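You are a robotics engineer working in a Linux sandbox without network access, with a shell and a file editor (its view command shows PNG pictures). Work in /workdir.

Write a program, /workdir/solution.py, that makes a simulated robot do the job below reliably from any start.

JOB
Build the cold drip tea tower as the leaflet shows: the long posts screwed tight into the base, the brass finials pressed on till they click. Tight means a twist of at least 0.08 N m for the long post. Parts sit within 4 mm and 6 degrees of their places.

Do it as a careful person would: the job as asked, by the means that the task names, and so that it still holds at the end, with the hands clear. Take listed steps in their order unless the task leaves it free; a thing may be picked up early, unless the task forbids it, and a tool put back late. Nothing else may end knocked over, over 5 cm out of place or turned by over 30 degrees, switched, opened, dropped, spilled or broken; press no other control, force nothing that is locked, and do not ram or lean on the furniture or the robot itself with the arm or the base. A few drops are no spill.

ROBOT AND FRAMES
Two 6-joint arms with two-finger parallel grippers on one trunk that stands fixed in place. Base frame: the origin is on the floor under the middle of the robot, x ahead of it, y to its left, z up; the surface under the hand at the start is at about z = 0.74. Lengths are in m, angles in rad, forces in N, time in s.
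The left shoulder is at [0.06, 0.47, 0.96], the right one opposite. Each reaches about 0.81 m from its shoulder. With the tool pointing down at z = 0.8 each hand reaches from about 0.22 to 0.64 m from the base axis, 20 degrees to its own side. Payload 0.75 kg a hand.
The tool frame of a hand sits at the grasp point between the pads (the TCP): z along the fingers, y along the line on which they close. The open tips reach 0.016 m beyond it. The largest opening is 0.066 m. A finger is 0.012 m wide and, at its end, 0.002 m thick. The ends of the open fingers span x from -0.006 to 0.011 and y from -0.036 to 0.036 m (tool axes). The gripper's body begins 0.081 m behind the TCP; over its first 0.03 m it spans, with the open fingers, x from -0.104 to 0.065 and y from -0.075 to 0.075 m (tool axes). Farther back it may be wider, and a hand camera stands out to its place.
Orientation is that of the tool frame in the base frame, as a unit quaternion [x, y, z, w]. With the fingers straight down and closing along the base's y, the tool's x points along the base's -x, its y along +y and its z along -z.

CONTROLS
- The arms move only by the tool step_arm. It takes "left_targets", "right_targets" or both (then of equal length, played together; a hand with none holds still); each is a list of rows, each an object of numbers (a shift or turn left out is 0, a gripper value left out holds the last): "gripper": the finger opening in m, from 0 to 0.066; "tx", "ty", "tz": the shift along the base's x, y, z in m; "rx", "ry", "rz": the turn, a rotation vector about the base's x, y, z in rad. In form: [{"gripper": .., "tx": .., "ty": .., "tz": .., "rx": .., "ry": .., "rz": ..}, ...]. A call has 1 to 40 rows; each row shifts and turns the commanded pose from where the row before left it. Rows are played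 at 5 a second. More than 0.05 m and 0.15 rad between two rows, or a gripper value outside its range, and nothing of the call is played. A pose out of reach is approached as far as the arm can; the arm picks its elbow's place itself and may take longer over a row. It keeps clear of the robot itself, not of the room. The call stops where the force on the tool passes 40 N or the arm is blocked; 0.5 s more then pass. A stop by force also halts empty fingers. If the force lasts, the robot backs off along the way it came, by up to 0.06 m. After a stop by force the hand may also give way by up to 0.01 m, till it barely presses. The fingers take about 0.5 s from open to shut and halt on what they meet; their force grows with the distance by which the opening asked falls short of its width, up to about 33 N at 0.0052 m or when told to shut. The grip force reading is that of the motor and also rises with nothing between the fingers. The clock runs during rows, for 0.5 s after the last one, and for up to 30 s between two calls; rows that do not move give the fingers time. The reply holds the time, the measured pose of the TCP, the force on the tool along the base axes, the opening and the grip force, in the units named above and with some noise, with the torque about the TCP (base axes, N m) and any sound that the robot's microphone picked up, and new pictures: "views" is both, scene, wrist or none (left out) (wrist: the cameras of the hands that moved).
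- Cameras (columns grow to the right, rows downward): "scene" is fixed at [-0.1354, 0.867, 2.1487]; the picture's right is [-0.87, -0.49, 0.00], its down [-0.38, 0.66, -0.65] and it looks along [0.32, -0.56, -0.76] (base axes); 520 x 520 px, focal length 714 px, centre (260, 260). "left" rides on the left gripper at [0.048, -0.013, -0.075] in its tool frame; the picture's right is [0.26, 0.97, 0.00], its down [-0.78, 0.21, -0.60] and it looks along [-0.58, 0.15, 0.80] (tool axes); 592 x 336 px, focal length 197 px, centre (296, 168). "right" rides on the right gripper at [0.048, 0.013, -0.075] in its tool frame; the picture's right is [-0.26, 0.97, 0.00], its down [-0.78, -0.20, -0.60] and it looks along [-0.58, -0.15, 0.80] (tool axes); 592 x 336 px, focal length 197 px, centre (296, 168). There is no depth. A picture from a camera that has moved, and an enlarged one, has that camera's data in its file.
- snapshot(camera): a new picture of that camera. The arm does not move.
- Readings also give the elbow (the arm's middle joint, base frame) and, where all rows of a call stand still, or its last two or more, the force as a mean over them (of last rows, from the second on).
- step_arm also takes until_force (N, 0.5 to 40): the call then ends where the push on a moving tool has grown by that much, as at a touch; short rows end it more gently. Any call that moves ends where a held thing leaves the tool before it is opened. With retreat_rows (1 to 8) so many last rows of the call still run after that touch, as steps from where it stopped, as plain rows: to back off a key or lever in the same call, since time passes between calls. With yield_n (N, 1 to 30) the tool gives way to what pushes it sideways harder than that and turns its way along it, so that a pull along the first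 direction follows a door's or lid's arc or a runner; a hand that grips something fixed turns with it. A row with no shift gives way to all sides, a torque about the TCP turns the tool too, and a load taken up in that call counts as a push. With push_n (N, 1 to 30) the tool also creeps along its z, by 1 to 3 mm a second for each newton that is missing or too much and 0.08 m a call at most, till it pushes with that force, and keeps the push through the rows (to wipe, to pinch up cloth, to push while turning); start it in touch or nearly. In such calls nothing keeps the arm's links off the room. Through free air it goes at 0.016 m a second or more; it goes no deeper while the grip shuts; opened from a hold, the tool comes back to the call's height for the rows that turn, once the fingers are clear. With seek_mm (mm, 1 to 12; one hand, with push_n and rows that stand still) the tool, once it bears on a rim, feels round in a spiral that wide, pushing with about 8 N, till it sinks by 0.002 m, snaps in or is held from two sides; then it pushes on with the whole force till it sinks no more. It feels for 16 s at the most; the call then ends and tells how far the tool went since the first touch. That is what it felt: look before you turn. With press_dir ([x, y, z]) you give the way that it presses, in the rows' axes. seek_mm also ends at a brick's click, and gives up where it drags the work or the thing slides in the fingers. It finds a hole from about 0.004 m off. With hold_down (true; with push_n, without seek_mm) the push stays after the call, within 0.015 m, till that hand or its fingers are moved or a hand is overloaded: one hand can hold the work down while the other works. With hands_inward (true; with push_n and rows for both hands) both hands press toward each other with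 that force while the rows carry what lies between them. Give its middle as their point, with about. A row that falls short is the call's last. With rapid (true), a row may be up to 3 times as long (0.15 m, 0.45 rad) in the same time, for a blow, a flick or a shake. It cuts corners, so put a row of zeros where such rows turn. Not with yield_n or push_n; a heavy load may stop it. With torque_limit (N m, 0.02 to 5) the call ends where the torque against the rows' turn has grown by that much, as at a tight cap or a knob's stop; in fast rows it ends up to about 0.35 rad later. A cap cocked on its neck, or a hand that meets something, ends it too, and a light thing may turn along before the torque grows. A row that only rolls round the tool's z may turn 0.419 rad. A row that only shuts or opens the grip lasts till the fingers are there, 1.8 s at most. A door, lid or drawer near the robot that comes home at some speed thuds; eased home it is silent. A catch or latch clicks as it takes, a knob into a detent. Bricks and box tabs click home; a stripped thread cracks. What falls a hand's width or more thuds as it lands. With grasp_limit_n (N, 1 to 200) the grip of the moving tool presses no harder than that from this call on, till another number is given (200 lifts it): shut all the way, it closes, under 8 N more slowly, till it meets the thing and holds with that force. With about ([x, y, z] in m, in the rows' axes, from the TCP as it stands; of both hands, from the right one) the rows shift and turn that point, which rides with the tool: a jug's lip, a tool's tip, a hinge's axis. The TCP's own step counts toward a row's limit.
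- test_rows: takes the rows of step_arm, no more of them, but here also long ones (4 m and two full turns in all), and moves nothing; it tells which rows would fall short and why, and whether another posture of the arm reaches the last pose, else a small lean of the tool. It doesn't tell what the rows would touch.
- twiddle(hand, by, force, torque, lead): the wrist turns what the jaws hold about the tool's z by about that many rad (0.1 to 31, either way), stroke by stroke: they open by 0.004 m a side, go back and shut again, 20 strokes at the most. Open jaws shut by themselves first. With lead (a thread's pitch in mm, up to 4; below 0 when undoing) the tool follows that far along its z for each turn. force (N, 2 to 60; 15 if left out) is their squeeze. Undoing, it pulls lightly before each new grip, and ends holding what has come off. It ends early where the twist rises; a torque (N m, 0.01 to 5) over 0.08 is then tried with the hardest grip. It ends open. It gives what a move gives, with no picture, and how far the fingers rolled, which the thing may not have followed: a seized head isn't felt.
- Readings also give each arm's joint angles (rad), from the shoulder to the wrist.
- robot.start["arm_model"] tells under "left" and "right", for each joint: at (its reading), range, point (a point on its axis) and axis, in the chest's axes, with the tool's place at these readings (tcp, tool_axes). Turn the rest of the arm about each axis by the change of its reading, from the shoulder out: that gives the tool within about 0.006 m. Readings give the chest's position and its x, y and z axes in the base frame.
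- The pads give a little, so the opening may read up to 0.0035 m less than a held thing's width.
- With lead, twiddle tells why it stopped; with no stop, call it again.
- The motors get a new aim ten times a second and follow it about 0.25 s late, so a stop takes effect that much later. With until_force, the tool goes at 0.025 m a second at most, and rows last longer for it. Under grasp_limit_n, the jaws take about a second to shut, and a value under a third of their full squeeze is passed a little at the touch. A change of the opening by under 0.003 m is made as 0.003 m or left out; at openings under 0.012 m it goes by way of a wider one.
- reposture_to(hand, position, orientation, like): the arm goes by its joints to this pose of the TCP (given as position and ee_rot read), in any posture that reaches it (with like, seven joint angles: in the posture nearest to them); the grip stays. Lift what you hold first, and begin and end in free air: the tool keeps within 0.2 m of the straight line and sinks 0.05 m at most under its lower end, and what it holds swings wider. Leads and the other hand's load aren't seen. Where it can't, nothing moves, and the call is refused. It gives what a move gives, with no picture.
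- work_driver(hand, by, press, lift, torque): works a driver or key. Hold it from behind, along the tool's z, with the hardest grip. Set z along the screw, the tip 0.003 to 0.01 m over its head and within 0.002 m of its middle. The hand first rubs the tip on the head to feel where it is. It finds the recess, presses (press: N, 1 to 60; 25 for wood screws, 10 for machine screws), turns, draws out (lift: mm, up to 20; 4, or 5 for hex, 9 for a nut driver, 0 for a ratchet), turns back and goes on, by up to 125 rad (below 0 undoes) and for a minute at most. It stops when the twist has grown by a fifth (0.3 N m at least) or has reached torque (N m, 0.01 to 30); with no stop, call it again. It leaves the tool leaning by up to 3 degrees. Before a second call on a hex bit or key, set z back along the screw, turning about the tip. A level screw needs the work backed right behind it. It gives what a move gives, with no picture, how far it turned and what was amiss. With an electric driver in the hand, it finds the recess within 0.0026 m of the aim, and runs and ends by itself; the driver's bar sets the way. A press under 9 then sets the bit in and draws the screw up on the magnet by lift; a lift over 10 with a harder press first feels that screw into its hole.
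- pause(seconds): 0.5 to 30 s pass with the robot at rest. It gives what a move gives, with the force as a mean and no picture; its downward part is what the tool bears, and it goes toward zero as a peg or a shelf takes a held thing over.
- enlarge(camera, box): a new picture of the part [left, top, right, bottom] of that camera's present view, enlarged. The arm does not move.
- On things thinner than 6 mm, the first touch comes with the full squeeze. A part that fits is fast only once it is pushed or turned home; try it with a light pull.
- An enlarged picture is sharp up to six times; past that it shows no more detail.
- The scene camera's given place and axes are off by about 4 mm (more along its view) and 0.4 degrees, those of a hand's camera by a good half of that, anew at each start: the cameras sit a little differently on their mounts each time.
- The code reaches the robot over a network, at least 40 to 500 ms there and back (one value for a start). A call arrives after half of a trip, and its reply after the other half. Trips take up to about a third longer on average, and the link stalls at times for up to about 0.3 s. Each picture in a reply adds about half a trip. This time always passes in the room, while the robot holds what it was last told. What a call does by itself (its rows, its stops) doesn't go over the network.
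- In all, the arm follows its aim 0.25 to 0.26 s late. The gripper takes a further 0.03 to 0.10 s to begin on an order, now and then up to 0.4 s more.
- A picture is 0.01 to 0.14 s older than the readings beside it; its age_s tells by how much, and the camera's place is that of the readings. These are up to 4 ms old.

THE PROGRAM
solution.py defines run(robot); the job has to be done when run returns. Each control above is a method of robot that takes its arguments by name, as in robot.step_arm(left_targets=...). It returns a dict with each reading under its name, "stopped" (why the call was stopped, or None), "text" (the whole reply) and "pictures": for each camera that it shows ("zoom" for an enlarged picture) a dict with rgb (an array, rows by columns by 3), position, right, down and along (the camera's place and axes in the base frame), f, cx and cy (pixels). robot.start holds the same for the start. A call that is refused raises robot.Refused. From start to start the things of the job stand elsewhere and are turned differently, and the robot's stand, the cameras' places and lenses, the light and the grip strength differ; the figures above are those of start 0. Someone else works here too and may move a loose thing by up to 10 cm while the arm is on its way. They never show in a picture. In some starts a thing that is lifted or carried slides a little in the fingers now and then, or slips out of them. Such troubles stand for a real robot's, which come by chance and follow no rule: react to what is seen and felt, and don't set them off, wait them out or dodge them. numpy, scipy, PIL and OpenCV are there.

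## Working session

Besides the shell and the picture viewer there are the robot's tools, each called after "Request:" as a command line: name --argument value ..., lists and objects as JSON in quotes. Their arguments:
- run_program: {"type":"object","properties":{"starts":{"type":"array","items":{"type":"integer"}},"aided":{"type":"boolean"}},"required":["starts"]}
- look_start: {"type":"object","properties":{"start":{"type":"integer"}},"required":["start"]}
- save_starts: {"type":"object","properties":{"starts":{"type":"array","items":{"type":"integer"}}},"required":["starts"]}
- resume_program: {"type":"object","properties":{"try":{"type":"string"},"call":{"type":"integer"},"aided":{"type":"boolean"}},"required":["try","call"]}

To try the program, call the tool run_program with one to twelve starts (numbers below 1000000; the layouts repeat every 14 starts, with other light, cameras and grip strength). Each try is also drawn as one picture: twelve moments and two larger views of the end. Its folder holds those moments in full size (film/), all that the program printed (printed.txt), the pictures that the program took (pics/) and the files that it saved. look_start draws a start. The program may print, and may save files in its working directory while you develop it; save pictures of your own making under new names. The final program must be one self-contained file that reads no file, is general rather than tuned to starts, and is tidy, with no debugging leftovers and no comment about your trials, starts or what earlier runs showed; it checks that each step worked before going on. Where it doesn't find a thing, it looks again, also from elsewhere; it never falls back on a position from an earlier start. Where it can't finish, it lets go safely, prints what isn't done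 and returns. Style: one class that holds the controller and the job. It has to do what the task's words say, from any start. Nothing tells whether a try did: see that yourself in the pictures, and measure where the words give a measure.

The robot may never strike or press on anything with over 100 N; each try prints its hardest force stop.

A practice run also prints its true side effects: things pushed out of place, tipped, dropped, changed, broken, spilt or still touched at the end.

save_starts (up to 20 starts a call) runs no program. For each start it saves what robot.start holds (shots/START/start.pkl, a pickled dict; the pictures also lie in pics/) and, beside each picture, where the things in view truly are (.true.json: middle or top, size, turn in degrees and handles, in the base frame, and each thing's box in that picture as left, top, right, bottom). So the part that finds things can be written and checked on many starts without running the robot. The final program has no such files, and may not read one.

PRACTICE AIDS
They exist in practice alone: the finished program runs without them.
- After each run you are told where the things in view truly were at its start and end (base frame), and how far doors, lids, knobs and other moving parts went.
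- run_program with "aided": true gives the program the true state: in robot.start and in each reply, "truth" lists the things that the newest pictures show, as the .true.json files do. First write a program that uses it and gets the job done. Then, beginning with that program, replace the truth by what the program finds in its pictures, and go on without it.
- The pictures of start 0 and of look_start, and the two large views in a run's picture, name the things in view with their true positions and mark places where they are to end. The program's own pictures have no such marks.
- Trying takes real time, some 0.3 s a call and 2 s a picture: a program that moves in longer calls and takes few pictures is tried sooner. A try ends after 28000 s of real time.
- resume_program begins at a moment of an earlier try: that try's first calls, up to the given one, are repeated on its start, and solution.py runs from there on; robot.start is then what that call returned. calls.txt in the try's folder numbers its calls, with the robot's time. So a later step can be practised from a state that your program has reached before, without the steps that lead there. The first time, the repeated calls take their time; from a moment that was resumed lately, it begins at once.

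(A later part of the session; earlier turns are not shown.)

```bash
cd /workdir; cat dev/p2_vision.py; cat dev/p4_plan.py
```

```text
# ---------------------------------------------------------------- pictures

def picture_frame(picture):
    axes = np.array([picture["right"], picture["down"], picture["along"]]).T
    return pose(picture["position"], Rotation.from_matrix(axes).as_matrix())


def make_view(picture, camera):
    """A picture with its camera; several enlargements may share one camera."""
    rgb = np.asarray(picture["rgb"], np.float32)
    return Record(rgb=cv2.GaussianBlur(rgb, (0, 0), .7), camera=camera, f=picture["f"],
                  centre=np.array([picture["cx"], picture["cy"]]), size=np.array(rgb.shape[1::-1]),
                  hidden=np.zeros(rgb.shape[:2], np.uint8), slopes={})


def project(view, points):
    local = (points - place(view.camera.frame)) @ view.camera.frame[:3, :3]
    return view.centre + view.f * local[..., :2] / np.maximum(local[..., 2:], 1e-3), local[..., 2]


def pixels(image, uv):
    uv = np.clip(uv - .5, -5, 5000).astype(np.float32)
    return cv2.remap(image, uv[..., 0], uv[..., 1], cv2.INTER_LINEAR, borderMode=cv2.BORDER_REPLICATE)


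def hide(view, points):
    """Marks the convex hull of the points as covered by the robot."""
    uv, depth = project(view, points)
    if (depth > .004).sum() > 2:
        hull = cv2.convexHull(np.clip(uv[depth > .004], -9000, 9000).astype(np.int32))
        cv2.fillConvexPoly(view.hidden, hull, 1)


def in_sight(view, points):
    uv, depth = project(view, points)
    index = np.clip(uv, 0, view.size - 1).astype(int)
    inside = (depth > .015) & (uv > 3).all(-1) & (uv < view.size - 3).all(-1)
    return inside & (view.hidden[index[..., 1], index[..., 0]] == 0)


def behind(eye, points, part):
    """Which of the points does this part hide from the eye?"""
    back = np.linalg.inv(part.frame)
    start = apply(back, points)
    ray = apply(back, np.atleast_2d(eye)) - start
    rise = np.where(np.abs(ray[:, 2]) < 1e-9, 1e-9, ray[:, 2])
    nearest = -(start[:, :2] * ray[:, :2]).sum(1) / np.maximum((ray[:, :2] ** 2).sum(1), 1e-12)
    hit = np.zeros(len(points), bool)
    for outer, low, high, inner in part.drawing.solids[:part.drawing.opaque] + np.array([-.4, .4, -.4, .4]) * MM:
        t0, t1 = np.clip(np.sort([(low - start[:, 2]) / rise, (high - start[:, 2]) / rise], 0), 0, 1)
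        radii = [norm(start[:, :2] + t[:, None] * ray[:, :2]) for t in (np.clip(nearest, t0, t1), t0, t1)]
        hit |= (t1 > t0) & (radii[0] < outer) & (np.maximum(radii[1], radii[2]) > inner)
    return hit


def hiders(view, part, others):
    """Those of the others that may come between the camera and the part."""
    others = [other for other in others if other is not part and other.frame is not None and other.drawing.opaque]
    reach = [np.hypot(p.drawing.radius, p.drawing.height / 2) for p in (part, *others)]
    return [other for other, size in zip(others, reach[1:])
            if blocked(place(view.camera.frame), middle(part), middle(other)[None], size + reach[0])]


def outline(view, part, others=()):
    """The part's visible edge samples: place, normal in the picture (away from the material) and shade."""
    eye = apply(np.linalg.inv(part.frame), place(view.camera.frame)[None])[0]
    rims = part.drawing.rims
    points, out, (side, cap, mode, shade) = rims[:, :3], rims[:, 3:6], rims[:, 6:].T
    wall_shows, cap_shows = ((eye - points) * out).sum(1) * side > 0, (eye - points)[:, 2] * cap > 0
    elevation = unit(eye - points)[:, 2] * cap
    keep = np.choose(mode.astype(int), [wall_shows ^ cap_shows, elevation > .1, wall_shows & cap_shows, elevation > STEEP - .05])
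    inward = np.where(cap_shows[:, None], -side[:, None] * out, -cap[:, None] * UP)
    inward[mode == FOOT] = cap[mode == FOOT, None] * UP
    rows = [np.c_[points, np.cross(UP, out), inward, shade][keep]]
    r, z, slope, shade = part.drawing.walls.T
    cosine = (r + slope * (eye[2] - z)) / max(norm(eye[:2]), 1e-6)
    for sign in (1, -1):
        out = heading(np.arctan2(eye[1], eye[0]) + sign * np.arccos(np.clip(cosine, -1, 1)))
        samples = np.c_[r[:, None] * out + z[:, None] * UP, slope[:, None] * out + UP, -out, shade]
        rows.append(samples[np.abs(cosine) < .98])
    rows = np.vstack(rows)
    points = apply(part.frame, rows[:, :3])
    keep = in_sight(view, points)
    for other in (part, *others):
        if keep.any():
            keep[keep] = ~behind(place(view.camera.frame), points[keep], other)
    rows, points = rows[keep], points[keep]
    uv = project(view, points)[0]
    along, inward = (project(view, points + 1e-4 * rows[:, k:k + 3] @ part.frame[:3, :3].T)[0] - uv for k in (3, 6))
    normal = unit(along[:, ::-1] * [1, -1])
    normal *= np.where((normal * inward).sum(1, keepdims=True) > 0, -1, 1)
    return Record(points=points, normal=normal, shade=rows[:, 9])


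def edge_support(view, edges, points, blur):
    """For many trial placements of the edge samples: how many of them the picture bears out, and how many it has in sight."""
    blur = round(max(blur, .5) * 2) / 2
    if blur not in view.slopes:
        smooth = cv2.GaussianBlur(view.rgb, (0, 0), blur)
        view.slopes = {blur: [(8 * cv2.Sobel(smooth, -1, *d)).astype(np.int16) for d in ((1, 0), (0, 1))]}
    uv = project(view, points)[0]
    gx, gy = (pixels(slope, uv) * np.float32(np.hypot(blur, 1) / 64) for slope in view.slopes[blur])
    nx, ny = edges.normal.T[:, :, None].astype(np.float32)
    across, along = gx * nx + gy * ny, gx * ny - gy * nx
    strength = norm(across) * (across.sum(-1) * edges.shade >= 0)
    aligned = np.clip(1 - 1.5 * norm(along) / (strength + 1e-3), 0, 1)
    visible = in_sight(view, points)
    return (np.clip((strength - 1.5) / 10, 0, 1) * aligned * visible).sum(1), visible.sum(1)


def find_edges(view, uv, edges, reach):
    """Distance in pixels from each sample to the likeliest edge along its normal, and whether there is one."""
    steps = np.arange(-np.ceil(reach.max()) - 1, np.ceil(reach.max()) + 1.1, .5)
    line = uv[:, None] + steps[None, :, None] * edges.normal[:, None]
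    sideways = edges.normal[:, None, ::-1] * [1, -1]
    colour = sum(pixels(view.rgb, line + k * sideways) for k in (-1, 0, 1)) / 3
    change, steps = colour[:, 2:] - colour[:, :-2], steps[2:-2]
    size = norm(change)
    before, at, after = size[:, :-2], size[:, 1:-1], size[:, 2:]
    peak = (at >= before) & (at > after) & (at > 4) & (change.sum(-1)[:, 1:-1] * edges.shade[:, None] >= 0)
    merit = peak * (np.abs(steps) <= reach[:, None]) * np.minimum(at, 40) * np.exp(-(steps / reach[:, None]) ** 2)
    best = np.arange(len(uv)), merit.argmax(1)
    bend = np.minimum(before[best] - 2 * at[best] + after[best], -1e-6)
    glare = .17 * np.sign(change.sum(-1)[:, 1:-1][best])
    return steps[best[1]] + .25 * np.clip((before[best] - after[best]) / bend, -2, 2) + glare, merit[best] > 0


def fit(views, parts, motions, others=(), slack=.003, gone=()):
    """Moves parts and cameras, in the given ways, so that the parts' outlines meet the pictures' edges.

    slack is how far off the outlines may be at first, and gone how far the first motions have gone already.
    Each part is told how many of its samples were in sight and which share of them was matched.
    Returns how far each motion went, in sigmas, and the covariance of that.
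    """
    ends = np.cumsum([way[0][1].shape[1] for way in motions])
    free, amounts = {}, np.zeros(ends[-1])
    for way, end in zip(motions, ends):
        for thing, twists in way:
            entry = free.setdefault(id(thing), Record(thing=thing, prior=thing.frame, twists=np.zeros((6, ends[-1]))))
            entry.twists[:, end - twists.shape[1]:end] = twists
    for scale in (1, .6, .35, .2, .1, 0, 0):
        samples = [np.zeros((0, 3 + len(amounts)))]
        for part in parts:
            part.seen = matched = 0
            for view in views:
                edges = outline(view, part, hiders(view, part, others or parts))
                if len(edges.points) < 3:
                    continue
                uv, depth = project(view, edges.points)
                noise = np.hypot(.3, .1 * MM * view.f / depth)
                reach = np.clip(scale * slack * view.f / depth, 1 + 3 * noise, 30)
                gap, found = find_edges(view, uv, edges, reach)
                part.seen += len(gap)
                matched += (found & (np.abs(gap) < 2.5 * noise)).sum()
                local = np.c_[edges.normal, -(edges.normal * (uv - view.centre)).sum(1) / view.f]
                push = (local * view.f / depth[:, None]) @ view.camera.frame[:3, :3].T
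                slope = np.zeros((len(gap), len(amounts)))
                for thing, sign in ((part, 1), (view.camera, -1)):
                    if id(thing) in free:
                        slope += sign * np.c_[push, np.cross(edges.points - place(thing.frame), push)] @ free[id(thing)].twists
                samples.append(np.c_[gap, noise, reach, slope][found])
            part.match = matched / max(part.seen, 1)
        samples = np.vstack(samples)
        (gap, noise, reach), slope = samples[:, :3].T, samples[:, 3:]
        step = np.zeros(len(amounts))
        for width in (1, .5, .3, .2):
            miss = (gap - slope @ step) / np.maximum(width * reach, noise)
            weighted = slope.T / (noise * (1 + miss ** 2)) ** 2
            knowledge = weighted @ slope + np.eye(len(amounts))
            step = np.linalg.solve(knowledge, weighted @ gap - amounts - np.pad(gone, (0, len(amounts) - len(gone))))
        amounts += step
        for entry in free.values():
            entry.thing.frame = nudged(entry.prior, entry.twists @ amounts)
    return amounts, np.linalg.inv(knowledge)


def support_at(views, part, frames, step, others=()):
    """The share of the part's outline that the views bear out at each of these nearby frames, which lie step apart."""
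    moves = frames @ np.linalg.inv(part.frame)
    tally = np.zeros((2, len(moves)))
    for view in views:
        edges = outline(view, part, hiders(view, part, others))
        if len(edges.points):
            if len(moves) > 50:
                edges = Record(**{name: values[::len(edges.points) // 70 + 1] for name, values in vars(edges).items()})
            blur = min(.4 * step * view.f / np.median(project(view, edges.points)[1]), 5)
            tally += in_batches(lambda some: edge_support(view, edges, apply(some, edges.points), blur), moves)
    return tally[0] / (tally[1] + 8)


def best_views(views, part, count):
    """The views that show the part largest."""
    points = np.array([place(part.frame), middle(part), top(part)])
    merits = [in_sight(view, points).mean() * view.f / max(project(view, points)[1][1], .05) for view in views]
    return [views[k] for k in np.argsort(merits)[::-1][:count] if merits[k] > 0]


def scan(views, part, frames, step, others):
    """The support at like frames spread over the table, taken patch by patch since the outline changes."""
    patches = np.unique(np.floor(place(frames)[:, :2] / .09), axis=0, return_inverse=True)[1].ravel()
    support = np.zeros(len(frames))
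    for patch in range(patches.max() + 1):
        inside = frames[patches == patch]
        part.frame = inside.mean(0)
        support[patches == patch] = support_at(best_views(views, part, 3), part, inside, step, others)
    return support


def lattice(step, *halves):
    ticks = [np.arange(-round(half / step), round(half / step) + 1) * step for half in halves]
    return np.stack(np.meshgrid(*ticks, indexing="ij"), -1).reshape(-1, len(halves))


def swivel(views, parts, half, step):
    """Turns the views' camera to where the outlines of the parts find the most support."""
    camera = views[0].camera
    turns = turn(lattice(step, half, half, half))
    total = np.zeros(len(turns))
    for view in views:
        for part in parts:
            edges = outline(view, part, [p for p in parts if p is not part])
            if len(edges.points):
                rays, eye = edges.points - place(camera.frame), place(camera.frame)
                total += in_batches(lambda some: edge_support(view, edges, rays @ some + eye, .5 * step * view.f)[0], turns)
    camera.frame = pose(place(camera.frame), turns[total.argmax()] @ camera.frame[:3, :3])


# ---------------------------------------------------------------- the robot's bulk

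# Sections of a finger: z, its span along x, and that along y from the pad's face.
FINGER = np.array([(16, -1, 11, 0, 3), (0, -7, 14, 0, 9), (-20, -14, 17, 1, 16), (-45, -25, 28, 3, 24), (-62, -27, 28, 4, 25)])


def finger_corners(opening, sign):
    """Corners of the convex hull of one finger, with some room round it, in the tool frame."""
    return MM * np.array([(x, sign * (opening / 2 / MM + y), z + 2) for z, x0, x1, y0, y1 in FINGER
                          for x in (x0 - 2, x1 + 1) for y in (y0 - 1, y1 + 1)])


def finger_edges():
    """Small balls along the edges of a finger."""
    balls = []
    for z, size in ((15, 1), (9, 1), (3, 2), (-5, 3), (-14, 4), (-25, 6), (-38, 9), (-55, 11)):
        x0, x1, y0, y1 = (np.interp(-z, -FINGER[:, 0], column) for column in FINGER.T[1:])
        across = (y0 + size, y1 - size) if size < 9 else ((y0 + y1) / 2,)
        balls += [(x, y, z, size) for x in (x0 + size, x1 - size) for y in across]
    return np.array(balls)


FINGER_EDGES = finger_edges()
FINGER_CORE = np.array([(5, 1.5, 14.5, 1.5), (3, 5, -3, 5), (2, 8, -17, 7), (0, 12, -35, 10), (0, 15, -55, 12), (-3, 15, -70, 18)])
EDGE_BALLS = 2 * len(FINGER_EDGES)
FINGER_BALLS = EDGE_BALLS + 2 * len(FINGER_CORE)


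def hand_balls(opening, side):
    """Balls (x, y, z, radius) in the tool frame that fill the hand; the fingers' edges and cores come first."""
    fingers = [(balls + [0, opening / 2 / MM, 0, 0]) * [1, sign, 1, 1] for balls in (FINGER_EDGES, FINGER_CORE) for sign in (1, -1)]
    balls = [(x, y, -95, 18) for x in (-12, 8) for y in (-62, -38, -13, 13, 38, 62)]
    balls += [(55, -13 * side, -85, 16), (32, -13 * side, -87, 10), (-45, 0, -110, 16)]
    balls += [(x, y, z, 20) for x, z in ((-75, -112), (-92, -100)) for y in (-8, 8)]
    balls += [(0, 0, -120, 32), (0, 0, -150, 36), (0, 0, -180, 38), (0, 0, -210, 38)]
    return MM * np.vstack(fingers + [balls])


def arm_balls(arm, q, opening):
    """Centres of the balls that fill the hand and the arm at the readings q, and their radii."""
    frame, _, points = forward(arm, q + misreading(arm, q))
    hand = hand_balls(opening, arm.side)
    t = np.linspace(0, .87, 7)[:, None]
    links = [(1 - t) * points[..., k, None, :] + t * points[..., k + 1, None, :] for k in (2, 1)]
    radii = np.r_[hand[:, 3], .055, .045, .035, .035, .04, .04, .04, .06, .045, .04, .04, .04, .04, .055]
    return np.concatenate([apply(frame, hand[:, :3])] + links, -2) + arm.errors[6:9], radii


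def gap_to(part, centres, radii):
    """Distance from each ball to the part's solids; for far balls it is only a lower bound."""
    size = part.drawing
    gaps = norm(centres - middle(part)) - np.hypot(size.radius, size.height / 2) - radii
    near = gaps < .04
    local = (centres[near] - place(part.frame)) @ part.frame[:3, :3]
    r, z = norm(local[:, :2]), local[:, 2]
    outer, low, high, inner = size.solids.T[:, :, None]
    dr, dz = np.maximum(r - outer, np.where(inner > 0, inner - r, -1)), np.maximum(low - z, z - high)
    apart = np.hypot(np.maximum(dr, 0), np.maximum(dz, 0)) + np.minimum(np.maximum(dr, dz), 0)
    gaps[near] = apart.min(0) - np.broadcast_to(radii, near.shape)[near]
    return gaps


def middle(part):
    return place(part.frame) + part.frame[:3, 2] * part.drawing.height / 2


def top(part):
    return place(part.frame) + part.frame[:3, 2] * part.drawing.height


def footprint(part):
    return np.hypot(part.drawing.radius, np.sin(lean(part.frame)) * part.drawing.height / 2)


def undersides(part):
    """The lowest point of each edge of the part's solids."""
    radius, low, high = part.drawing.solids.T[:3]
    down = -unit(part.frame[2, :3] * [1, 1, 0])
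    return apply(part.frame, np.vstack([np.outer(radius, down) + np.outer(z, UP) for z in (low, high)]))


def landmark(part):
    """The point round which the part's drawn edges lie."""
    return place(part.frame) + part.frame[:3, 2] * part.drawing.rims[:, 2].mean()


def trust(part):
    """How well the last fit bore the part out."""
    return part.match * part.seen / (part.seen + 20)


def askew(part, twist):
    """How much the twist turns the part in ways that matter."""
    return norm(twist[3:5]) + 2 * abs(twist[5]) * (part.kind == "shelf")


def overlap(part, other):
    balls = part.drawing.balls
    return gap_to(other, apply(part.frame, balls[:, :3]), balls[:, 3]).min() < -.008


def in_window(cameras, point, size):
    """Do hand cameras at these frames have the point in the free part of their picture, taken at that size?"""
    x, y, z = apply(np.linalg.inv(cameras), point[None])[:, 0].T
    return (np.abs(x) < .6 * size * z) & (np.abs(y + .3 * z) < .3 * size * z)


def blocked(eyes, points, centres, radii):
    """Does any ball lie across the line of sight from each eye to its point?"""
    ray, to_ball = (points - eyes)[..., None, :], centres - eyes[..., None, :]
    t = np.clip((to_ball * ray).sum(-1) / (ray * ray).sum(-1), 0, 1)
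    return (norm(to_ball - t[..., None] * ray) < radii).any(-1)
    # ------------------------------------------------------------ keeping clear

    def room_gaps(self, centres, radii, spare=()):
        """Distance from each ball to the table, leaflet, next workplace, platform and all things but those spared."""
        x, y, z = np.moveaxis(centres - self.board, -1, 0)
        off_board = (np.abs(x) > BOARD[0] + radii) | (np.abs(y) > BOARD[1] + radii)
        gaps = np.min([z + BOARD[2] * off_board + .002, self.leaflet + .25 * np.clip(z, 0, .5) - x,
                       np.max([.66 - np.abs(y), z - .17, .28 - centres[..., 0]], 0)], 0) - radii
        gaps = np.minimum(gaps, np.maximum(centres[..., 0] - PLATFORM[0], centres[..., 2] - PLATFORM[1]) - radii)
        for part in self.parts + self.fixtures:
            if part.frame is not None and not self.carried(part) and not any(part is other for other in spare):
                gaps = np.minimum(gaps, gap_to(part, centres, radii))
        return gaps

    def bulk(self, arm, q):
        """Balls that fill the arm and what it carries."""
        centres, radii = arm_balls(arm, q, arm.width)
        if arm.held:
            balls = arm.held.drawing.balls
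            centres = np.concatenate([centres, apply(true_frame(arm, q) @ arm.hold, balls[:, :3])], -2)
            radii = np.r_[radii, balls[:, 3]]
        return centres, radii

    def arm_gaps(self, arm, centres, radii, joints=None):
        """Distance from each set of balls to the other arm, as it stands or at those joints."""
        other = self.other(arm)
        there, sizes = (balls[EDGE_BALLS:] for balls in self.bulk(other, other.joints if joints is None else joints))
        gaps = [(cdist(one[EDGE_BALLS:], there) - sizes - radii[EDGE_BALLS:, None]).min() for one in centres]
        return np.array(gaps) - .015

    def clearance(self, arm, q):
        centres, radii = self.bulk(arm, q)
        return np.minimum(self.room_gaps(centres, radii).min(-1), self.arm_gaps(arm, centres, radii))

    def passable(self, arm, starts, goals, ends):
        """Which straight joint moves keep clear? Near the ends (joints, clearance) less room is asked."""
        starts, goals = np.broadcast_arrays(starts, goals)
        counts = (np.abs((goals - starts) * REACHES).sum(-1) / .025).astype(int) + 2
        q = np.concatenate([np.linspace(a, b, n) for a, b, n in zip(starts, goals, counts)])
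        frames = true_frame(arm, q)
        wanted = np.min([gap - .002 + .25 * np.maximum(norm((q - end) * REACHES) - .02, 0) for end, gap in ends] + [np.full(len(q), .022)], 0)
        fine = in_batches(lambda some: self.clearance(arm, some), q) > wanted
        if arm.held and arm.held.kind in GLASSWARE:
            fine &= (frames @ arm.hold)[:, 2, 2] > np.cos(lean(arm.held.frame) + .25)
        return np.logical_and.reduceat(fine, np.cumsum(counts) - counts)

    def detours(self, arm, goal, scatter):
        """Free joint angles scattered round the way to the goal, many of them behind and above its ends."""
        count, chance = 150, self.chance
        along, spread = np.clip(chance.uniform(-.4, 1.4, count), 0, 1), scatter * chance.uniform(.2, 1.3, (count, 1))
        vias = between(true_frame(arm, arm.joints), true_frame(arm, goal), along)
        vias = backed(vias, spread * chance.uniform(0, 2, (count, 1)))
        shifts = spread * (chance.normal(0, 1, (count, 3)) * [1, 1, 0] + chance.uniform(0, 4, (count, 1)) * UP)
        vias = inverse(arm, pose(place(vias) + shifts, about(2, chance.normal(0, 8 * spread[:, 0])) @ vias[:, :3, :3]))
        if not arm.held:
            vias[::3] = arm.joints + along[::3, None] * (goal - arm.joints)
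            vias[::3, 1:] += np.minimum(spread[::3] / .08, 1) * (PARKED - vias[::3])[:, 1:]
        vias = vias[margin(arm, vias) > 0]
        return vias[self.clearance(arm, vias) > .023][:40]

    def route(self, arm, goal, rounds=1):
        """Waypoints of a free way to these joints, or None. Ways are grown from both ends till two of them join."""
        ends = [(q, self.clearance(arm, q[None])[0]) for q in (arm.joints, goal)]
        if self.passable(arm, arm.joints[None], goal[None], ends)[0]:
            return [goal]
        trees = [[q[None]] for q, _ in ends]
        for scatter in (.04, .08, .025, .12, .05, .16, .08, .03, .12) * rounds:
            vias, known = self.detours(arm, goal, scatter), [len(ways) for ways in trees]
            for ways in trees if len(vias) else []:
                tips = np.array([way[-1] for way in ways])
                nearest = cdist(vias * REACHES, tips * REACHES).argmin(1)
                free = self.passable(arm, tips[nearest], vias, ends)
                ways += [np.vstack([ways[k], via]) for k, via in zip(nearest[free], vias[free])]
            tips = [np.array([way[-1] for way in ways]) for ways in trees]
            lengths = [np.array([norm(np.diff(way, axis=0) * REACHES).sum() for way in ways]) for ways in trees]
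            costs = lengths[0][:, None] + lengths[1] + 1.5 * cdist(tips[0] * REACHES, tips[1] * REACHES)
            costs[:known[0], :known[1]] = np.inf
            for batch in np.array_split(np.argsort(costs, None)[:60], min(costs.size, 5)):
                out, back = np.unravel_index(batch, costs.shape)
                for k in np.nonzero(self.passable(arm, tips[0][out], tips[1][back], ends))[0]:
                    return self.straighten(arm, np.vstack([trees[0][out[k]], trees[1][back[k]][::-1]]), ends)
        return None

    def straighten(self, arm, way, ends):
        """Those waypoints after the first that can't be left out."""
        if len(way) < 3:
            return list(way[1:])
        skip = np.nonzero(np.r_[True, self.passable(arm, way[0], way[2:], ends)])[0][-1] + 1
        return [way[skip]] + self.straighten(arm, way[skip:], ends)

    def travel(self, arm, goal, may_displace=True):
        """Moves the arm through free air to these joints; the other arm makes way if it has to."""
        other = self.other(arm)
        may_displace = may_displace and not other.held
        crowded = may_displace and self.arm_gaps(arm, *self.bulk(arm, goal[None]))[0] < .02
        way = None if crowded else self.route(arm, goal, 1 if may_displace else 4)
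        if way is None and may_displace:
            self.park(other)
            way = self.route(arm, goal, 4)
        if way is None:
            arm.mishaps.append(goal)
            raise Setback(f"the {arm.name} arm finds no free way")
        self.move(arm, way)

    def move(self, arm, way):
        self.swing(arm, way, .09 if arm.held else .14)
        self.resync(arm, way[-1])

    def park(self, arm, posture=PARKED):
        goal = posture * [arm.side, 1, 1, 1, 1, 1]
        if np.abs(arm.joints - goal).max() > .1:
            self.travel(arm, goal, may_displace=False)

    def viewpoints(self, arm, points, distance, elevation, azimuth=None, reserved=(), room=.025, lip=None):
        """Joints from which the hand's camera sees the points, near that distance, elevation and (either) azimuth.

        They keep clear of the other arm at its present and its reserved joints, and look down on the lip of a glass.
        """
        count, target, other = 2500, np.mean(points, 0), self.other(arm)
        home = np.arctan2(*(arm.shoulder - target)[1::-1])
        turned, raised = home + self.chance.uniform(-1.7, 1.7, count), self.chance.uniform(.05, 1.55, count)
        far = distance * np.exp(self.chance.uniform(-.15, .7, count))
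        axes = tool_axes(turned + np.pi, np.pi / 2 - raised, self.chance.normal(0, 1, count))
        axes = axes @ turn(self.chance.normal([.08 * arm.side, .3, 0], .1, (count, 3)))
        eyes = target + far[:, None] * (np.cos(raised)[:, None] * heading(turned) + np.sin(raised)[:, None] * UP)
        q = np.vstack([arm.joints, inverse(arm, pose(eyes - axes @ place(arm.lens), axes))])
        cameras = true_frame(arm, q) @ arm.lens
        eyes = place(cameras)
        away = unit(eyes - target)
        cost = 2 * np.abs(np.log(norm(eyes - target) / distance)) + 1.5 * np.abs(np.arcsin(away[:, 2]) - elevation)
        cost += .6 * norm((q - arm.joints) * REACHES) - .6 * (np.arange(len(q)) == 0)
        cost += dread(arm, q)
        if lip is not None:
            cost += 12 * np.maximum(STEEP + .07 - unit(eyes - lip)[:, 2], 0)
        if azimuth is not None:
            cost += 1.5 * np.abs(np.sin(np.arctan2(away[:, 1], away[:, 0]) - azimuth))
        keep = np.nonzero((margin(arm, q) > 0) & in_window(cameras, target, 1))[0]
        keep = keep[np.argsort(cost[keep])[:500]]
        keep = keep[self.clearance(arm, q[keep]) > room]
        for joints in reserved:
            keep = keep[self.arm_gaps(arm, *self.bulk(arm, q[keep]), joints) > .02]
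        centres, radii = arm_balls(other, reserved[0] if len(reserved) else other.joints, other.width)
        for point in points:
            hidden = blocked(eyes[keep], point, centres, radii + .003) | ~in_window(cameras[keep], point, 1.7)
            for part in self.parts:
                if part.frame is not None and not self.carried(part) and gap_to(part, point[None], 0.0)[0] > .001:
                    hidden |= behind(eyes[keep], np.tile(point, (len(keep), 1)), part)
            cost[keep] += 6 * hidden / len(points)
        return q[keep[np.argsort(cost[keep])[:4]]]

    def look_from(self, arm, points, *wishes, **more):
        """Brings the hand's camera to one of the viewpoints. Tells whether it got to one."""
        for q in self.viewpoints(arm, np.atleast_2d(points), *wishes, **more):
            way = [] if (q == arm.joints).all() else self.route(arm, q)
            if way is not None:
                if way:
                    self.move(arm, way)
                if arm.opening < OPEN:
                    self.grip(arm, OPEN)
                return True
        return False
```

```bash
cd /workdir; cat dev/p0_math.py; cat dev/repro.py; cat dev/t_r7.py
```

```text
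"""Builds the cold drip tea tower with two soft arms, guided by model-based vision.

The parts are bodies of revolution of known size. Their outlines are fitted to the
pictures, which gives the places of the parts and calibrates the cameras and the arms.
Lengths are in m, angles in rad and forces in N; the drawings of the parts are in mm.
"""
from contextlib import suppress
from types import SimpleNamespace as Record

import cv2
import numpy as np
from scipy.optimize import linear_sum_assignment
from scipy.spatial.distance import cdist
from scipy.spatial.transform import Rotation

MM = 1e-3
UP = np.array([0.0, 0.0, 1.0])
HANDS = ("left", "right")
JOINTS = [0, 1, 3, 4, 5, 6]
OPEN = 0.066
PLATFORM = (.20, .845)
FINGERTIP = np.array([.011, 0, .016])
LENS = np.array([.048, 0, -.075])
APPROACH = .05
LIFT = .045
STOPOVER = 3
SQUARE = .02
IN_HAND = (.0015, .0005, .0015, .012, .03, .012)
AZIMUTHS = np.arange(36) * np.pi / 18
TILTS = np.r_[0:1:.08, 1.05:2.5:.12]
SAG = np.array([0, .022, .010, 0, .004, 0])
PARKED = np.array([.2, -.75, 2.0, 0, 1.5, 0])
ASIDE = np.array([1.5, -.75, 2.0, 0, 1.5, 0])
# Stations of the calibration tour: reach, height and turn of the arm off the base, and the hand's tilt, swing and roll.
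TOUR = [(.53, 1.03, 0, .7, 0, 2.3), (.42, 1.03, .1, .15, 0, 0), (.53, 1.03, .25, .7, .2, -2.3), (.5, 1.0, -.1, .5, .6, .8),
        (.5, 1.0, -.1, .5, -.6, -.8), (.45, 1.0, 0, .45, 0, 0), (.5, 1.05, .55, .7, 0, 2.3), (.33, 1.05, .55, .15, 0, 0)]
REACHES = np.array([.6, .6, .45, .15, .22, .1])
# An arm's errors: joint zeros (6), place of the shoulder (3), camera mount (6), give of three joints under load.
ARM_DOUBT = np.diag([.02, .02, .02, .04, .04, .05, *[.008] * 3, *[.0025] * 3, *[.005] * 3, .002, .003, .006])
STIFFNESS = np.array([43, 265, 227, 10.4, 37, 10.4])


# ---------------------------------------------------------------- geometry

def unit(v):
    return v / np.maximum(np.linalg.norm(v, axis=-1, keepdims=True), 1e-12)


def norm(v):
    return np.linalg.norm(v, axis=-1)


def in_batches(function, items, size=400):
    return np.concatenate([function(items[k:k + size]) for k in range(0, max(len(items), 1), size)], -1)


def wrap(angle):
    return (angle + np.pi) % (2 * np.pi) - np.pi


def turn(vector):
    return Rotation.from_rotvec(vector).as_matrix()


def turn_of(matrix):
    return Rotation.from_matrix(matrix).as_rotvec()


def about(axis, angle):
    """Rotation matrices about the x (0), y (1) or z (2) axis."""
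    angle = np.asarray(angle, float)
    i, j = (axis + 1) % 3, (axis + 2) % 3
    m = np.zeros(angle.shape + (3, 3))
    m[..., axis, axis] = 1
    m[..., i, i] = m[..., j, j] = np.cos(angle)
    m[..., j, i] = np.sin(angle)
    m[..., i, j] = -np.sin(angle)
    return m


def heading(angle):
    return about(2, angle)[..., 0]


def pose(position, rotation=np.eye(3)):
    position = np.asarray(position, float)
    m = np.zeros(np.broadcast_shapes(position.shape[:-1], rotation.shape[:-2]) + (4, 4))
    m[..., :3, :3], m[..., :3, 3], m[..., 3, 3] = rotation, position, 1
    return m


def place(frame):
    return frame[..., :3, 3]


def apply(frame, points):
    return points @ np.swapaxes(frame[..., :3, :3], -1, -2) + frame[..., None, :3, 3]


def shifted(frame, shift):
    return pose(place(frame) + shift, frame[..., :3, :3])


def nudged(frame, twist):
    """The frame shifted and turned about its own origin, along the base's axes."""
    return pose(place(frame) + twist[:3], turn(twist[3:]) @ frame[:3, :3])


def twist_between(start, goal):
    return np.r_[place(goal) - place(start), turn_of(goal[:3, :3] @ start[:3, :3].T)]


def between(start, goal, fractions):
    twist = np.outer(fractions, twist_between(start, goal))
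    return pose(place(start) + twist[:, :3], turn(twist[:, 3:]) @ start[:3, :3])


def lean(frame):
    return np.arccos(np.clip(frame[2, 2], -1, 1))


def yaw(frame):
    return np.arctan2(frame[1, 0], frame[0, 0])


def tool_axes(azimuth, tilt, roll=0.0):
    """Fingers leaning from straight down by tilt toward azimuth, rolled about themselves."""
    return about(2, azimuth) @ about(1, np.pi - np.asarray(tilt)) @ about(2, roll)


def backed(frames, distance):
    return shifted(frames, -distance * frames[..., :3, 2])


def motion(things, frame, *sigmas):
    """A way in which things may be off: as one with the frame, by so much along and about its axes."""
    axes = frame[:3, :3]
    return [(thing, np.block([[axes, np.cross(axes.T, place(thing.frame) - place(frame)).T], [0 * axes, axes]]) * sigmas)
            for thing in things]


def remember(things):
    return [(thing, dict(vars(thing))) for thing in things]


def recall(memory):
    for thing, state in memory:
        vars(thing).update(state)


def wobble(thing, shift, angle):
    return motion([thing], thing.frame, *[shift] * 3, *[angle] * 3)


def slide(things, frame, shift, angle, rise=.0001, tilt=.001):
    """The motion of things that rest on the table."""
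    return motion(things, pose(place(frame)), shift, shift, rise, tilt, tilt, angle)


# ---------------------------------------------------------------- arm kinematics

def make_arm(name, model, chest):
    """Link sizes and limits from the robot's model, with both arms in one sign convention."""
    points, axes = np.array(model["point"]) + chest, np.array(model["axis"])
    tcp = np.array(model["tcp"]) + chest
    sign = np.ones(6)
    sign[[0, 3, 5]] = np.sign([axes[0, 2], axes[4] @ (points[5] - points[3]), axes[6] @ (tcp - points[5])])
    at = sign * np.array(model["at"])[JOINTS]
    return Record(
        name=name, sign=sign, shoulder=points[1], side=np.sign(points[1, 1]),
        upper=(points[3] - points[1]) @ about(2, at[0]) @ about(1, at[1]) * [1, 0, 1],
        fore=norm(points[5] - points[3]), hand=norm(tcp - points[5]),
        limits=np.sort(sign[:, None] * np.array(model["range"])[JOINTS]),
        errors=np.zeros(len(ARM_DOUBT)), doubt=ARM_DOUBT, bias=np.zeros(3),
        # A joint rests at its command plus its sag, short of that by the play in which friction holds it.
        sag=SAG.copy(), play=np.array([.006, .014, .009, .003, .003, .005]),
        joints=at, command=at, opening=OPEN, width=OPEN, held=None, hold=None, grasp=None, lens=None, mishaps=[])


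def forward(arm, q):
    """Tool frame, joint axes and a point on each axis at the joint angles q."""
    q = np.moveaxis(np.asarray(q), -1, 0)
    waist = about(2, q[0])
    elbow = arm.shoulder + waist @ about(1, q[1]) @ arm.upper
    fore = waist @ about(1, q[1] + q[2]) @ about(2, q[3])
    wrist = elbow + arm.fore * fore[..., 2]
    tool = fore @ about(1, q[4]) @ about(2, q[5])
    shoulder = np.broadcast_to(arm.shoulder, elbow.shape)
    axes = np.stack([waist[..., 2], waist[..., 1], waist[..., 1], fore[..., 2], fore[..., 1], tool[..., 2]], -2)
    points = np.stack([shoulder, shoulder, elbow, wrist, wrist, wrist], -2)
    return pose(wrist + arm.hand * tool[..., 2], tool), axes, points


def jacobian(arm, q, point=None):
    frame, axes, points = forward(arm, q)
    point = place(frame) if point is None else point
    return np.vstack([np.cross(axes, point - points).T, axes.T])


def gravity_load(arm, q):
    """Rough torques that the arm's weight puts on the shoulder, the elbow and the wrist."""
    frame, axes, points = forward(arm, q)
    elbow, wrist = points[..., 2, :], points[..., 3, :]
    masses = [(8, .25 * arm.shoulder + .75 * elbow), (7, .4 * elbow + .6 * wrist), (7, .55 * wrist + .45 * place(frame))]
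    return np.stack([sum(-w * np.cross(axes[..., j, :], c - points[..., j, :])[..., 2] for w, c in masses[k:])
                     for k, j in enumerate((1, 2, 4))], -1)


def misreading(arm, q):
    """By how much the true joint angles exceed their readings."""
    error = np.broadcast_to(arm.errors[:6], np.shape(q)).copy()
    error[..., [1, 2, 4]] += arm.errors[15:] * gravity_load(arm, q)
    return error


def true_frame(arm, q):
    return shifted(forward(arm, q + misreading(arm, q))[0], arm.errors[6:9])


def solve(arm, frames):
    """The joint angles for these tool frames, with the elbow up and the wrist bent down."""
    to_wrist = place(frames) - arm.hand * frames[..., :3, 2] - arm.shoulder
    reach, upper = norm(to_wrist), norm(arm.upper)
    crook = np.arctan2(arm.upper[0], arm.upper[2])
    bend = np.arccos(np.clip((reach ** 2 - upper ** 2 - arm.fore ** 2) / (2 * upper * arm.fore), -1, 1))
    waist = np.arctan2(to_wrist[..., 1], to_wrist[..., 0])
    lift = np.arccos(to_wrist[..., 2] / reach) - np.arctan2(arm.fore * np.sin(bend), upper + arm.fore * np.cos(bend))
    m = np.swapaxes(about(2, waist) @ about(1, lift + bend), -1, -2) @ frames[..., :3, :3]
    return np.stack([waist, lift - crook, bend + crook, np.arctan2(m[..., 1, 2], m[..., 0, 2]),
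                     np.arccos(np.clip(m[..., 2, 2], -1, 1)), np.arctan2(m[..., 2, 1], -m[..., 2, 0])], -1)


def inverse(arm, frames):
    """The joint readings that truly put the tool at these frames."""
    q = solve(arm, shifted(frames, -arm.errors[6:9]))
    return q - misreading(arm, q)


def margin(arm, q):
    """How far the joints keep from their limits, from full stretch and from the straight wrist."""
    low, high = arm.limits[:, 0] + .15, arm.limits[:, 1] - .15
    low[2:5], high[1:4] = (.5, -2.0, .17), (high[1] + .1, 2.4, 2.0)
    return np.minimum(q - low, high - q).min(-1)


def dread(arm, q):
    """A cost for postures like those in which the present step has failed."""
    return sum(2 * np.exp(-(norm(q - joints) / .6) ** 2) for joints in arm.mishaps)


def joints_read(arm, reply):
    """The joint readings, sharpened by the finer readings of the tool and the elbow."""
    q = arm.sign * np.array(reply[arm.name + "_joint angles"])[JOINTS]
    frame, _, points = forward(arm, q)
    read = pose(reply[arm.name + "_position"], Rotation.from_quat(reply[arm.name + "_ee_rot"]).as_matrix())
    slopes = np.vstack([jacobian(arm, q), jacobian(arm, q, points[2])[:3] * [1, 1, 0, 0, 0, 0], np.eye(6)])
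    gaps = np.r_[twist_between(frame, read), reply[arm.name + "_elbow"] - points[2], np.zeros(6)]
    weights = 1 / np.repeat([.00015, .0007, .00015, .0009], [3, 3, 3, 6])
    return q + np.linalg.lstsq(slopes * weights[:, None], gaps * weights, rcond=None)[0]


def camera_frame(arm, q):
    return true_frame(arm, q) @ nudged(arm.lens, arm.errors[9:15])


def camera_slopes(arm, q):
    """How the hand camera's frame moves with each of the arm's errors."""
    true_q = q + misreading(arm, q)
    tool = forward(arm, true_q)[0]
    joints = jacobian(arm, true_q, place(tool @ arm.lens))
    return np.hstack([joints, np.eye(6, 3), np.kron(np.eye(2), tool[:3, :3]),
                      joints[:, [1, 2, 4]] * gravity_load(arm, q)])


import subprocess,pickle,json,os,glob,sys
subprocess.run('cd /workdir/dev; cat p0_math.py p1_shapes.py p2_vision.py p3_ctl.py p[4-8]_*.py dbg.py > /tmp/build_%d.py'%os.getpid(),shell=True,check=True)
exec(compile(open('/tmp/build_%d.py'%os.getpid()).read(),'/tmp/build_%d.py'%os.getpid(),'exec'))
def L(*a): print(*a)
def state(run,ck,call=None):
    """world of checkpoint ck, arms as after that call"""
    run='/workdir/runs/'+run; C=pickle.load(open(run+'/calls.pkl','rb')); call=call or ck
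    while 'left_position' not in C[call-1][2]: call-=1
    b=Dev.resume(Record(start=C[call-1][2]),run+'/ck_%d.pkl'%ck); b.C=C; return b
from PIL import Image
def picture(run,call):
    f=pickle.load(open('/workdir/looks/%s/files.pkl'%run,'rb'))[call]; d=json.load(open(f)); d['rgb']=np.array(Image.open(f[:-4]+'png').convert('RGB')); return d
def at(b,call):
    while 'left_position' not in b.C[call-1][2]: call-=1
    b.take_in(b.C[call-1][2])
def view_at(b,run,call):
    at(b,call); name=b.C[call-1][1]['camera']; v=make_view(picture(run,call),b.scene if name=='scene' else b.camera_of(b.left if name=='left' else b.right)); b.mask_robot(v); return v
def overview_at(b,run,call):
    at(b,call); T=[[picture(run,call+2*i+j) for j in (0,1)] for i in (0,1)]
    v=make_view({**T[0][0],'rgb':np.vstack([np.hstack([t['rgb'] for t in r]) for r in T])},b.scene); b.mask_robot(v); return v
def index_pictures(run):
    R='/workdir/runs/'+run
    fs=sorted([f for f in glob.glob(R+'/pics/*.png') if not os.path.basename(f).startswith('000')],key=lambda f:int(os.path.basename(f).split('_')[0]))
    C=pickle.load(open(R+'/calls.pkl','rb')); calls=[i+1 for i,c in enumerate(C) if 'camera' in c[1]]; assert len(calls)==len(fs)
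    m={k:v[:-3]+'json' for k,v in zip(calls,fs)}; os.makedirs('/workdir/looks/'+run,exist_ok=True); pickle.dump(m,open('/workdir/looks/%s/files.pkl'%run,'wb')); return m
def last_ck(run,call): return max(k for k in (int(f.split('_')[-1][:-4]) for f in glob.glob('/workdir/runs/%s/ck_*.pkl'%run)) if k<=call)
exec(open('/workdir/dev/repro.py').read())
run,c0,c1,kind=sys.argv[1],int(sys.argv[2]),int(sys.argv[3]),sys.argv[4]; true=np.array(eval(sys.argv[5]))
b=state(run,last_ck(run,c0),c0); part=min([p for p in b.loose() if p.kind==kind],key=lambda p:norm(middle(p)-true)); part.lost=True
print('last',middle(part)*1e3)
m=pickle.load(open('/workdir/looks/%s/files.pkl'%run,'rb'))
for k in sorted(m):
    if c0<k<=c1:
        v=view_at(b,run,k); p=new_part(kind,pose(true-DRAWINGS[kind].height/2*UP)); 
        box=b.C[k-1][1].get('box'); d=norm(place(v.camera.frame)-true)
        centre=place(v.camera.frame)+v.camera.frame[:3,:3]@np.r_[(v.size/2-v.centre)/v.f,1]*1; ray=centre-place(v.camera.frame); hit=place(v.camera.frame)+ray*(.76-v.camera.frame[2,3])/ray[2]
        t=b.refine([v],p,0) if in_sight(v,true) else -1
        print(k,v.camera.name,'zoom' if box else 'whole','at',hit[:2]*1e3,'dist %.2f trust %.2f seen %d'%(d,t,p.seen),(middle(p)-true)*1e3)
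        if t>=0: Image.fromarray(overlay(v,[p])).save('/tmp/r7_%d.png'%k)
```

```bash
cd /workdir; cp -r dev/old/v9 /tmp/v9chk 2>/dev/null; mkdir -p dev/old/v10; cp dev/p*.py dev/dbg.py dev/old/v10/; ls runs | tail -32; for s in 72 77; do echo == $s; grep "^!\|found\|LOST\|retrace" runs/032*_$s/log.txt 2>/dev/null | cut -c1-200 | head -40; done
```

```text
027_start41
028_start43
028_start44
028_start45
028_start46
028_start48
028_start50
028_start51
028_start52
028_start53
028_start54
029_start48
029_start56
029_start59
029_start61
029_start63
029_start64
029_start65
029_start66
029_start67
029_start69
031_start61
032_start70
032_start71
032_start72
032_start73
032_start74
032_start76
032_start77
032_start79
032_start80
032_start83
== 72
== 77
```

```bash
cd /workdir; for s in 72 77 79 80; do echo == $s; grep "^!\|found\|LOST\|retrace" runs/032_start$s/log.txt 2>/dev/null | grep -v refused | cut -c1-170 | head -30; done
```

```text
== 72
!  search 63 t146 ['glass', 'globe', 'flask', 'lid', 'finial', 'finial', 'finial']
! inject {'finial': (np.int64(1), False)}
!! SETBACK 947 t1678 shelf the left arm was stopped in row 2 (left hand): the held thing left the tool; the commanded pose is now the measured one
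!  search 964 t1707 ['shelf']
   LOST shelf (array([389.4, 216.9, 779.3]), array([   4.4,   -3.6, 1000. ])) 1107 t2268
!! SETBACK 1107 t2268 shelf no shelf is to be found
!  search 1121 t2323 ['shelf']
   found shelf (array([396.1, 213.6, 769.3]), array([ 64.7,  49.6, 996.7])) 1132 t2365
!! SETBACK 1137 t2385 shelf the shelf is not where it was
!  search 1151 t2404 ['shelf']
   found shelf (array([395.6, 212.3, 766.4]), array([   0. ,   -0.7, 1000. ])) 1164 t2452
! dropped finial False [509.5 148.2 749.3] [([0.511, 0.147, 0.763], -175.0, 0, [0.75, 0.776])] [([0.511, 0.147, 0.763], -175.0, 0, [0.75, 0.776])]
!! SETBACK 1261 t2602 finial injected drop
!  search 1277 t2631 ['finial']
   found finial (array([511.8, 148.9, 761.6]), array([   0.,    0., 1000.])) 1293 t2696
== 77
!  search 63 t151 ['glass', 'globe', 'flask', 'lid', 'finial', 'finial', 'finial']
!! SETBACK 68 t197 long post the lid is not where it was
!  search 82 t220 ['lid']
   found lid (array([624.3,  84.9, 767.2]), array([   0.,    0., 1000.])) 98 t280
! inject {'short post': (np.int64(0), True), 'finial': (np.int64(1), False), 'lid': (0, True)}
! dropped short post True [523.  -87.  750.2] [([0.516, -0.07, 0.802], -93.0, 0, [0.75, 0.855])] [([0.516, -0.07, 0.802], -93.0, 0, [0.75, 0.855])]
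!! SETBACK 862 t1658 short post injected drop
!  search 879 t1692 ['short post']
   found short post (array([518.9, -67. , 802.1]), array([   0.,    0., 1000.])) 894 t1758
! dropped finial False [553.5 223.9 748.4] [([0.554, 0.219, 0.763], -157.0, 0, [0.75, 0.776])] [([0.554, 0.219, 0.763], -157.0, 0, [0.75, 0.776])]
!! SETBACK 1107 t2144 finial injected drop
!  search 1122 t2173 ['finial']
   found finial (array([553.7, 222.6, 761.6]), array([   0.,    0., 1000.])) 1135 t2226
! dropped lid True [624.3  84.9 751.7] [([0.612, 0.099, 0.765], -93.0, 0, [0.75, 0.781])] [([0.612, 0.099, 0.765], -93.0, 0, [0.75, 0.781])]
!! SETBACK 1283 t2483 lid injected drop
!  search 1299 t2516 ['lid']
   LOST lid (array([615.8,  90. , 863.2]), array([ 11.3, -11. , 999.9])) 1458 t3176
!! SETBACK 1458 t3176 lid no lid is to be found
!  search 1472 t3205 ['lid']
   LOST lid (array([615.8,  90. , 863.2]), array([ 11.3, -11. , 999.9])) 1611 t3759
!! SETBACK 1611 t3759 lid no lid is to be found
!  search 1624 t3810 ['lid']
   LOST lid (array([615.8,  90. , 863.2]), array([ 11.3, -11. , 999.9])) 1786 t4462
!! SETBACK 1786 t4462 lid no lid is to be found
!  search 1799 t4486 ['lid']
   LOST lid (array([615.8,  90. , 863.2]), array([ 11.3, -11. , 999.9])) 1992 t5120
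!! SETBACK 1992 t5120 lid no lid is to be found
!  search 2005 t5174 ['lid']
   LOST lid (array([615.8,  90. , 863.2]), array([ 11.3, -11. , 999.9])) 2146 t5736
!! SETBACK 2146 t5736 lid no lid is to be found
== 79
!  search 63 t143 ['glass', 'globe', 'flask', 'lid', 'finial', 'finial', 'finial']
! inject {'long post': (np.int64(2), True), 'globe': (0, True), 'lid': (0, False)}
! dropped long post True [616.  -93.7 756.7] [([0.666, 0.003, 0.759], -45.0, 90, [0.747, 0.771])] [([0.666, 0.003, 0.759], -45.0, 90, [0.747, 0.771])]
!! SETBACK 441 t885 long post injected drop
!  search 458 t916 ['long post']
   found long post (array([666.8,  -1. , 759.9]), array([706.4, 707.8,  -8.1])) 475 t986
!! SETBACK 475 t986 long post no way is found to bring the long post to its place
!  search 489 t1016 ['long post']
   found long post (array([657.8, -10.4, 763. ]), array([-708. , -706.2,    5. ])) 503 t1075
!! SETBACK 503 t1075 long post no way is found to bring the long post to its place
!  search 518 t1108 ['long post']
   found long post (array([ 632.6, -142.8,  811.7]), array([   5.7, 1000. ,   -1.4])) 542 t1198
== 80
!  search 64 t143 ['glass', 'globe', 'flask', 'lid', 'finial', 'finial', 'finial']
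!  search 75 t186 ['shelf']
   found shelf (array([518. , 216.6, 765.9]), array([   0.2,    1.9, 1000. ])) 88 t226
! inject {'glass': (0, True), 'finial': (np.int64(0), True)}
! dropped glass True [ 534.8 -489.4  750.8] [([0.532, -0.482, 0.786], 83.0, 0, [0.75, 0.822])] [([0.532, -0.482, 0.786], 83.0, 0, [0.75, 0.822])]
!! SETBACK 569 t1185 glass injected drop
!  search 584 t1209 ['glass']
   found glass (array([ 532.9, -480.3,  787.4]), array([   0.,    0., 1000.])) 595 t1255
!! SETBACK 769 t1529 shelf the left arm was stopped in row 4 (left hand): the held thing left the tool; the commanded pose is now the measured one
!  search 785 t1558 ['shelf']
   LOST shelf (array([ 428.5,  -90.9, 1029.1]), array([  -2.6,   -7.4, 1000. ])) 899 t2055
!! SETBACK 899 t2055 shelf no shelf is to be found
!  search 912 t2105 ['shelf']
   LOST shelf (array([ 428.5,  -90.9, 1029.1]), array([  -2.6,   -7.4, 1000. ])) 1056 t2691
!! SETBACK 1056 t2691 shelf no shelf is to be found
!  search 1069 t2741 ['shelf']
   LOST shelf (array([ 428.5,  -90.9, 1029.1]), array([  -2.6,   -7.4, 1000. ])) 1213 t3327
!! SETBACK 1213 t3327 shelf no shelf is to be found
!  search 1226 t3377 ['shelf']
   LOST shelf (array([ 428.5,  -90.9, 1029.1]), array([  -2.6,   -7.4, 1000. ])) 1341 t3881
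!! SETBACK 1341 t3881 shelf no shelf is to be found
!  search 1355 t3933 ['shelf', 'finial']
   LOST shelf (array([ 428.5,  -90.9, 1029.1]), array([  -2.6,   -7.4, 1000. ])) 1504 t4542
   found finial (array([385.6, 264.2, 761.8]), array([   0.,    0., 1000.])) 1504 t4542
!! SETBACK 1504 t4542 shelf no shelf is to be found
!  search 1517 t4590 ['shelf']
   LOST shelf (array([ 428.5,  -90.9, 1029.1]), array([  -2.6,   -7.4, 1000. ])) 1634 t5090
!! SETBACK 1634 t5090 shelf no shelf is to be found
!  search 1647 t5138 ['shelf']
   LOST shelf (array([ 428.5,  -90.9, 1029.1]), array([  -2.6,   -7.4, 1000. ])) 1743 t5618
```

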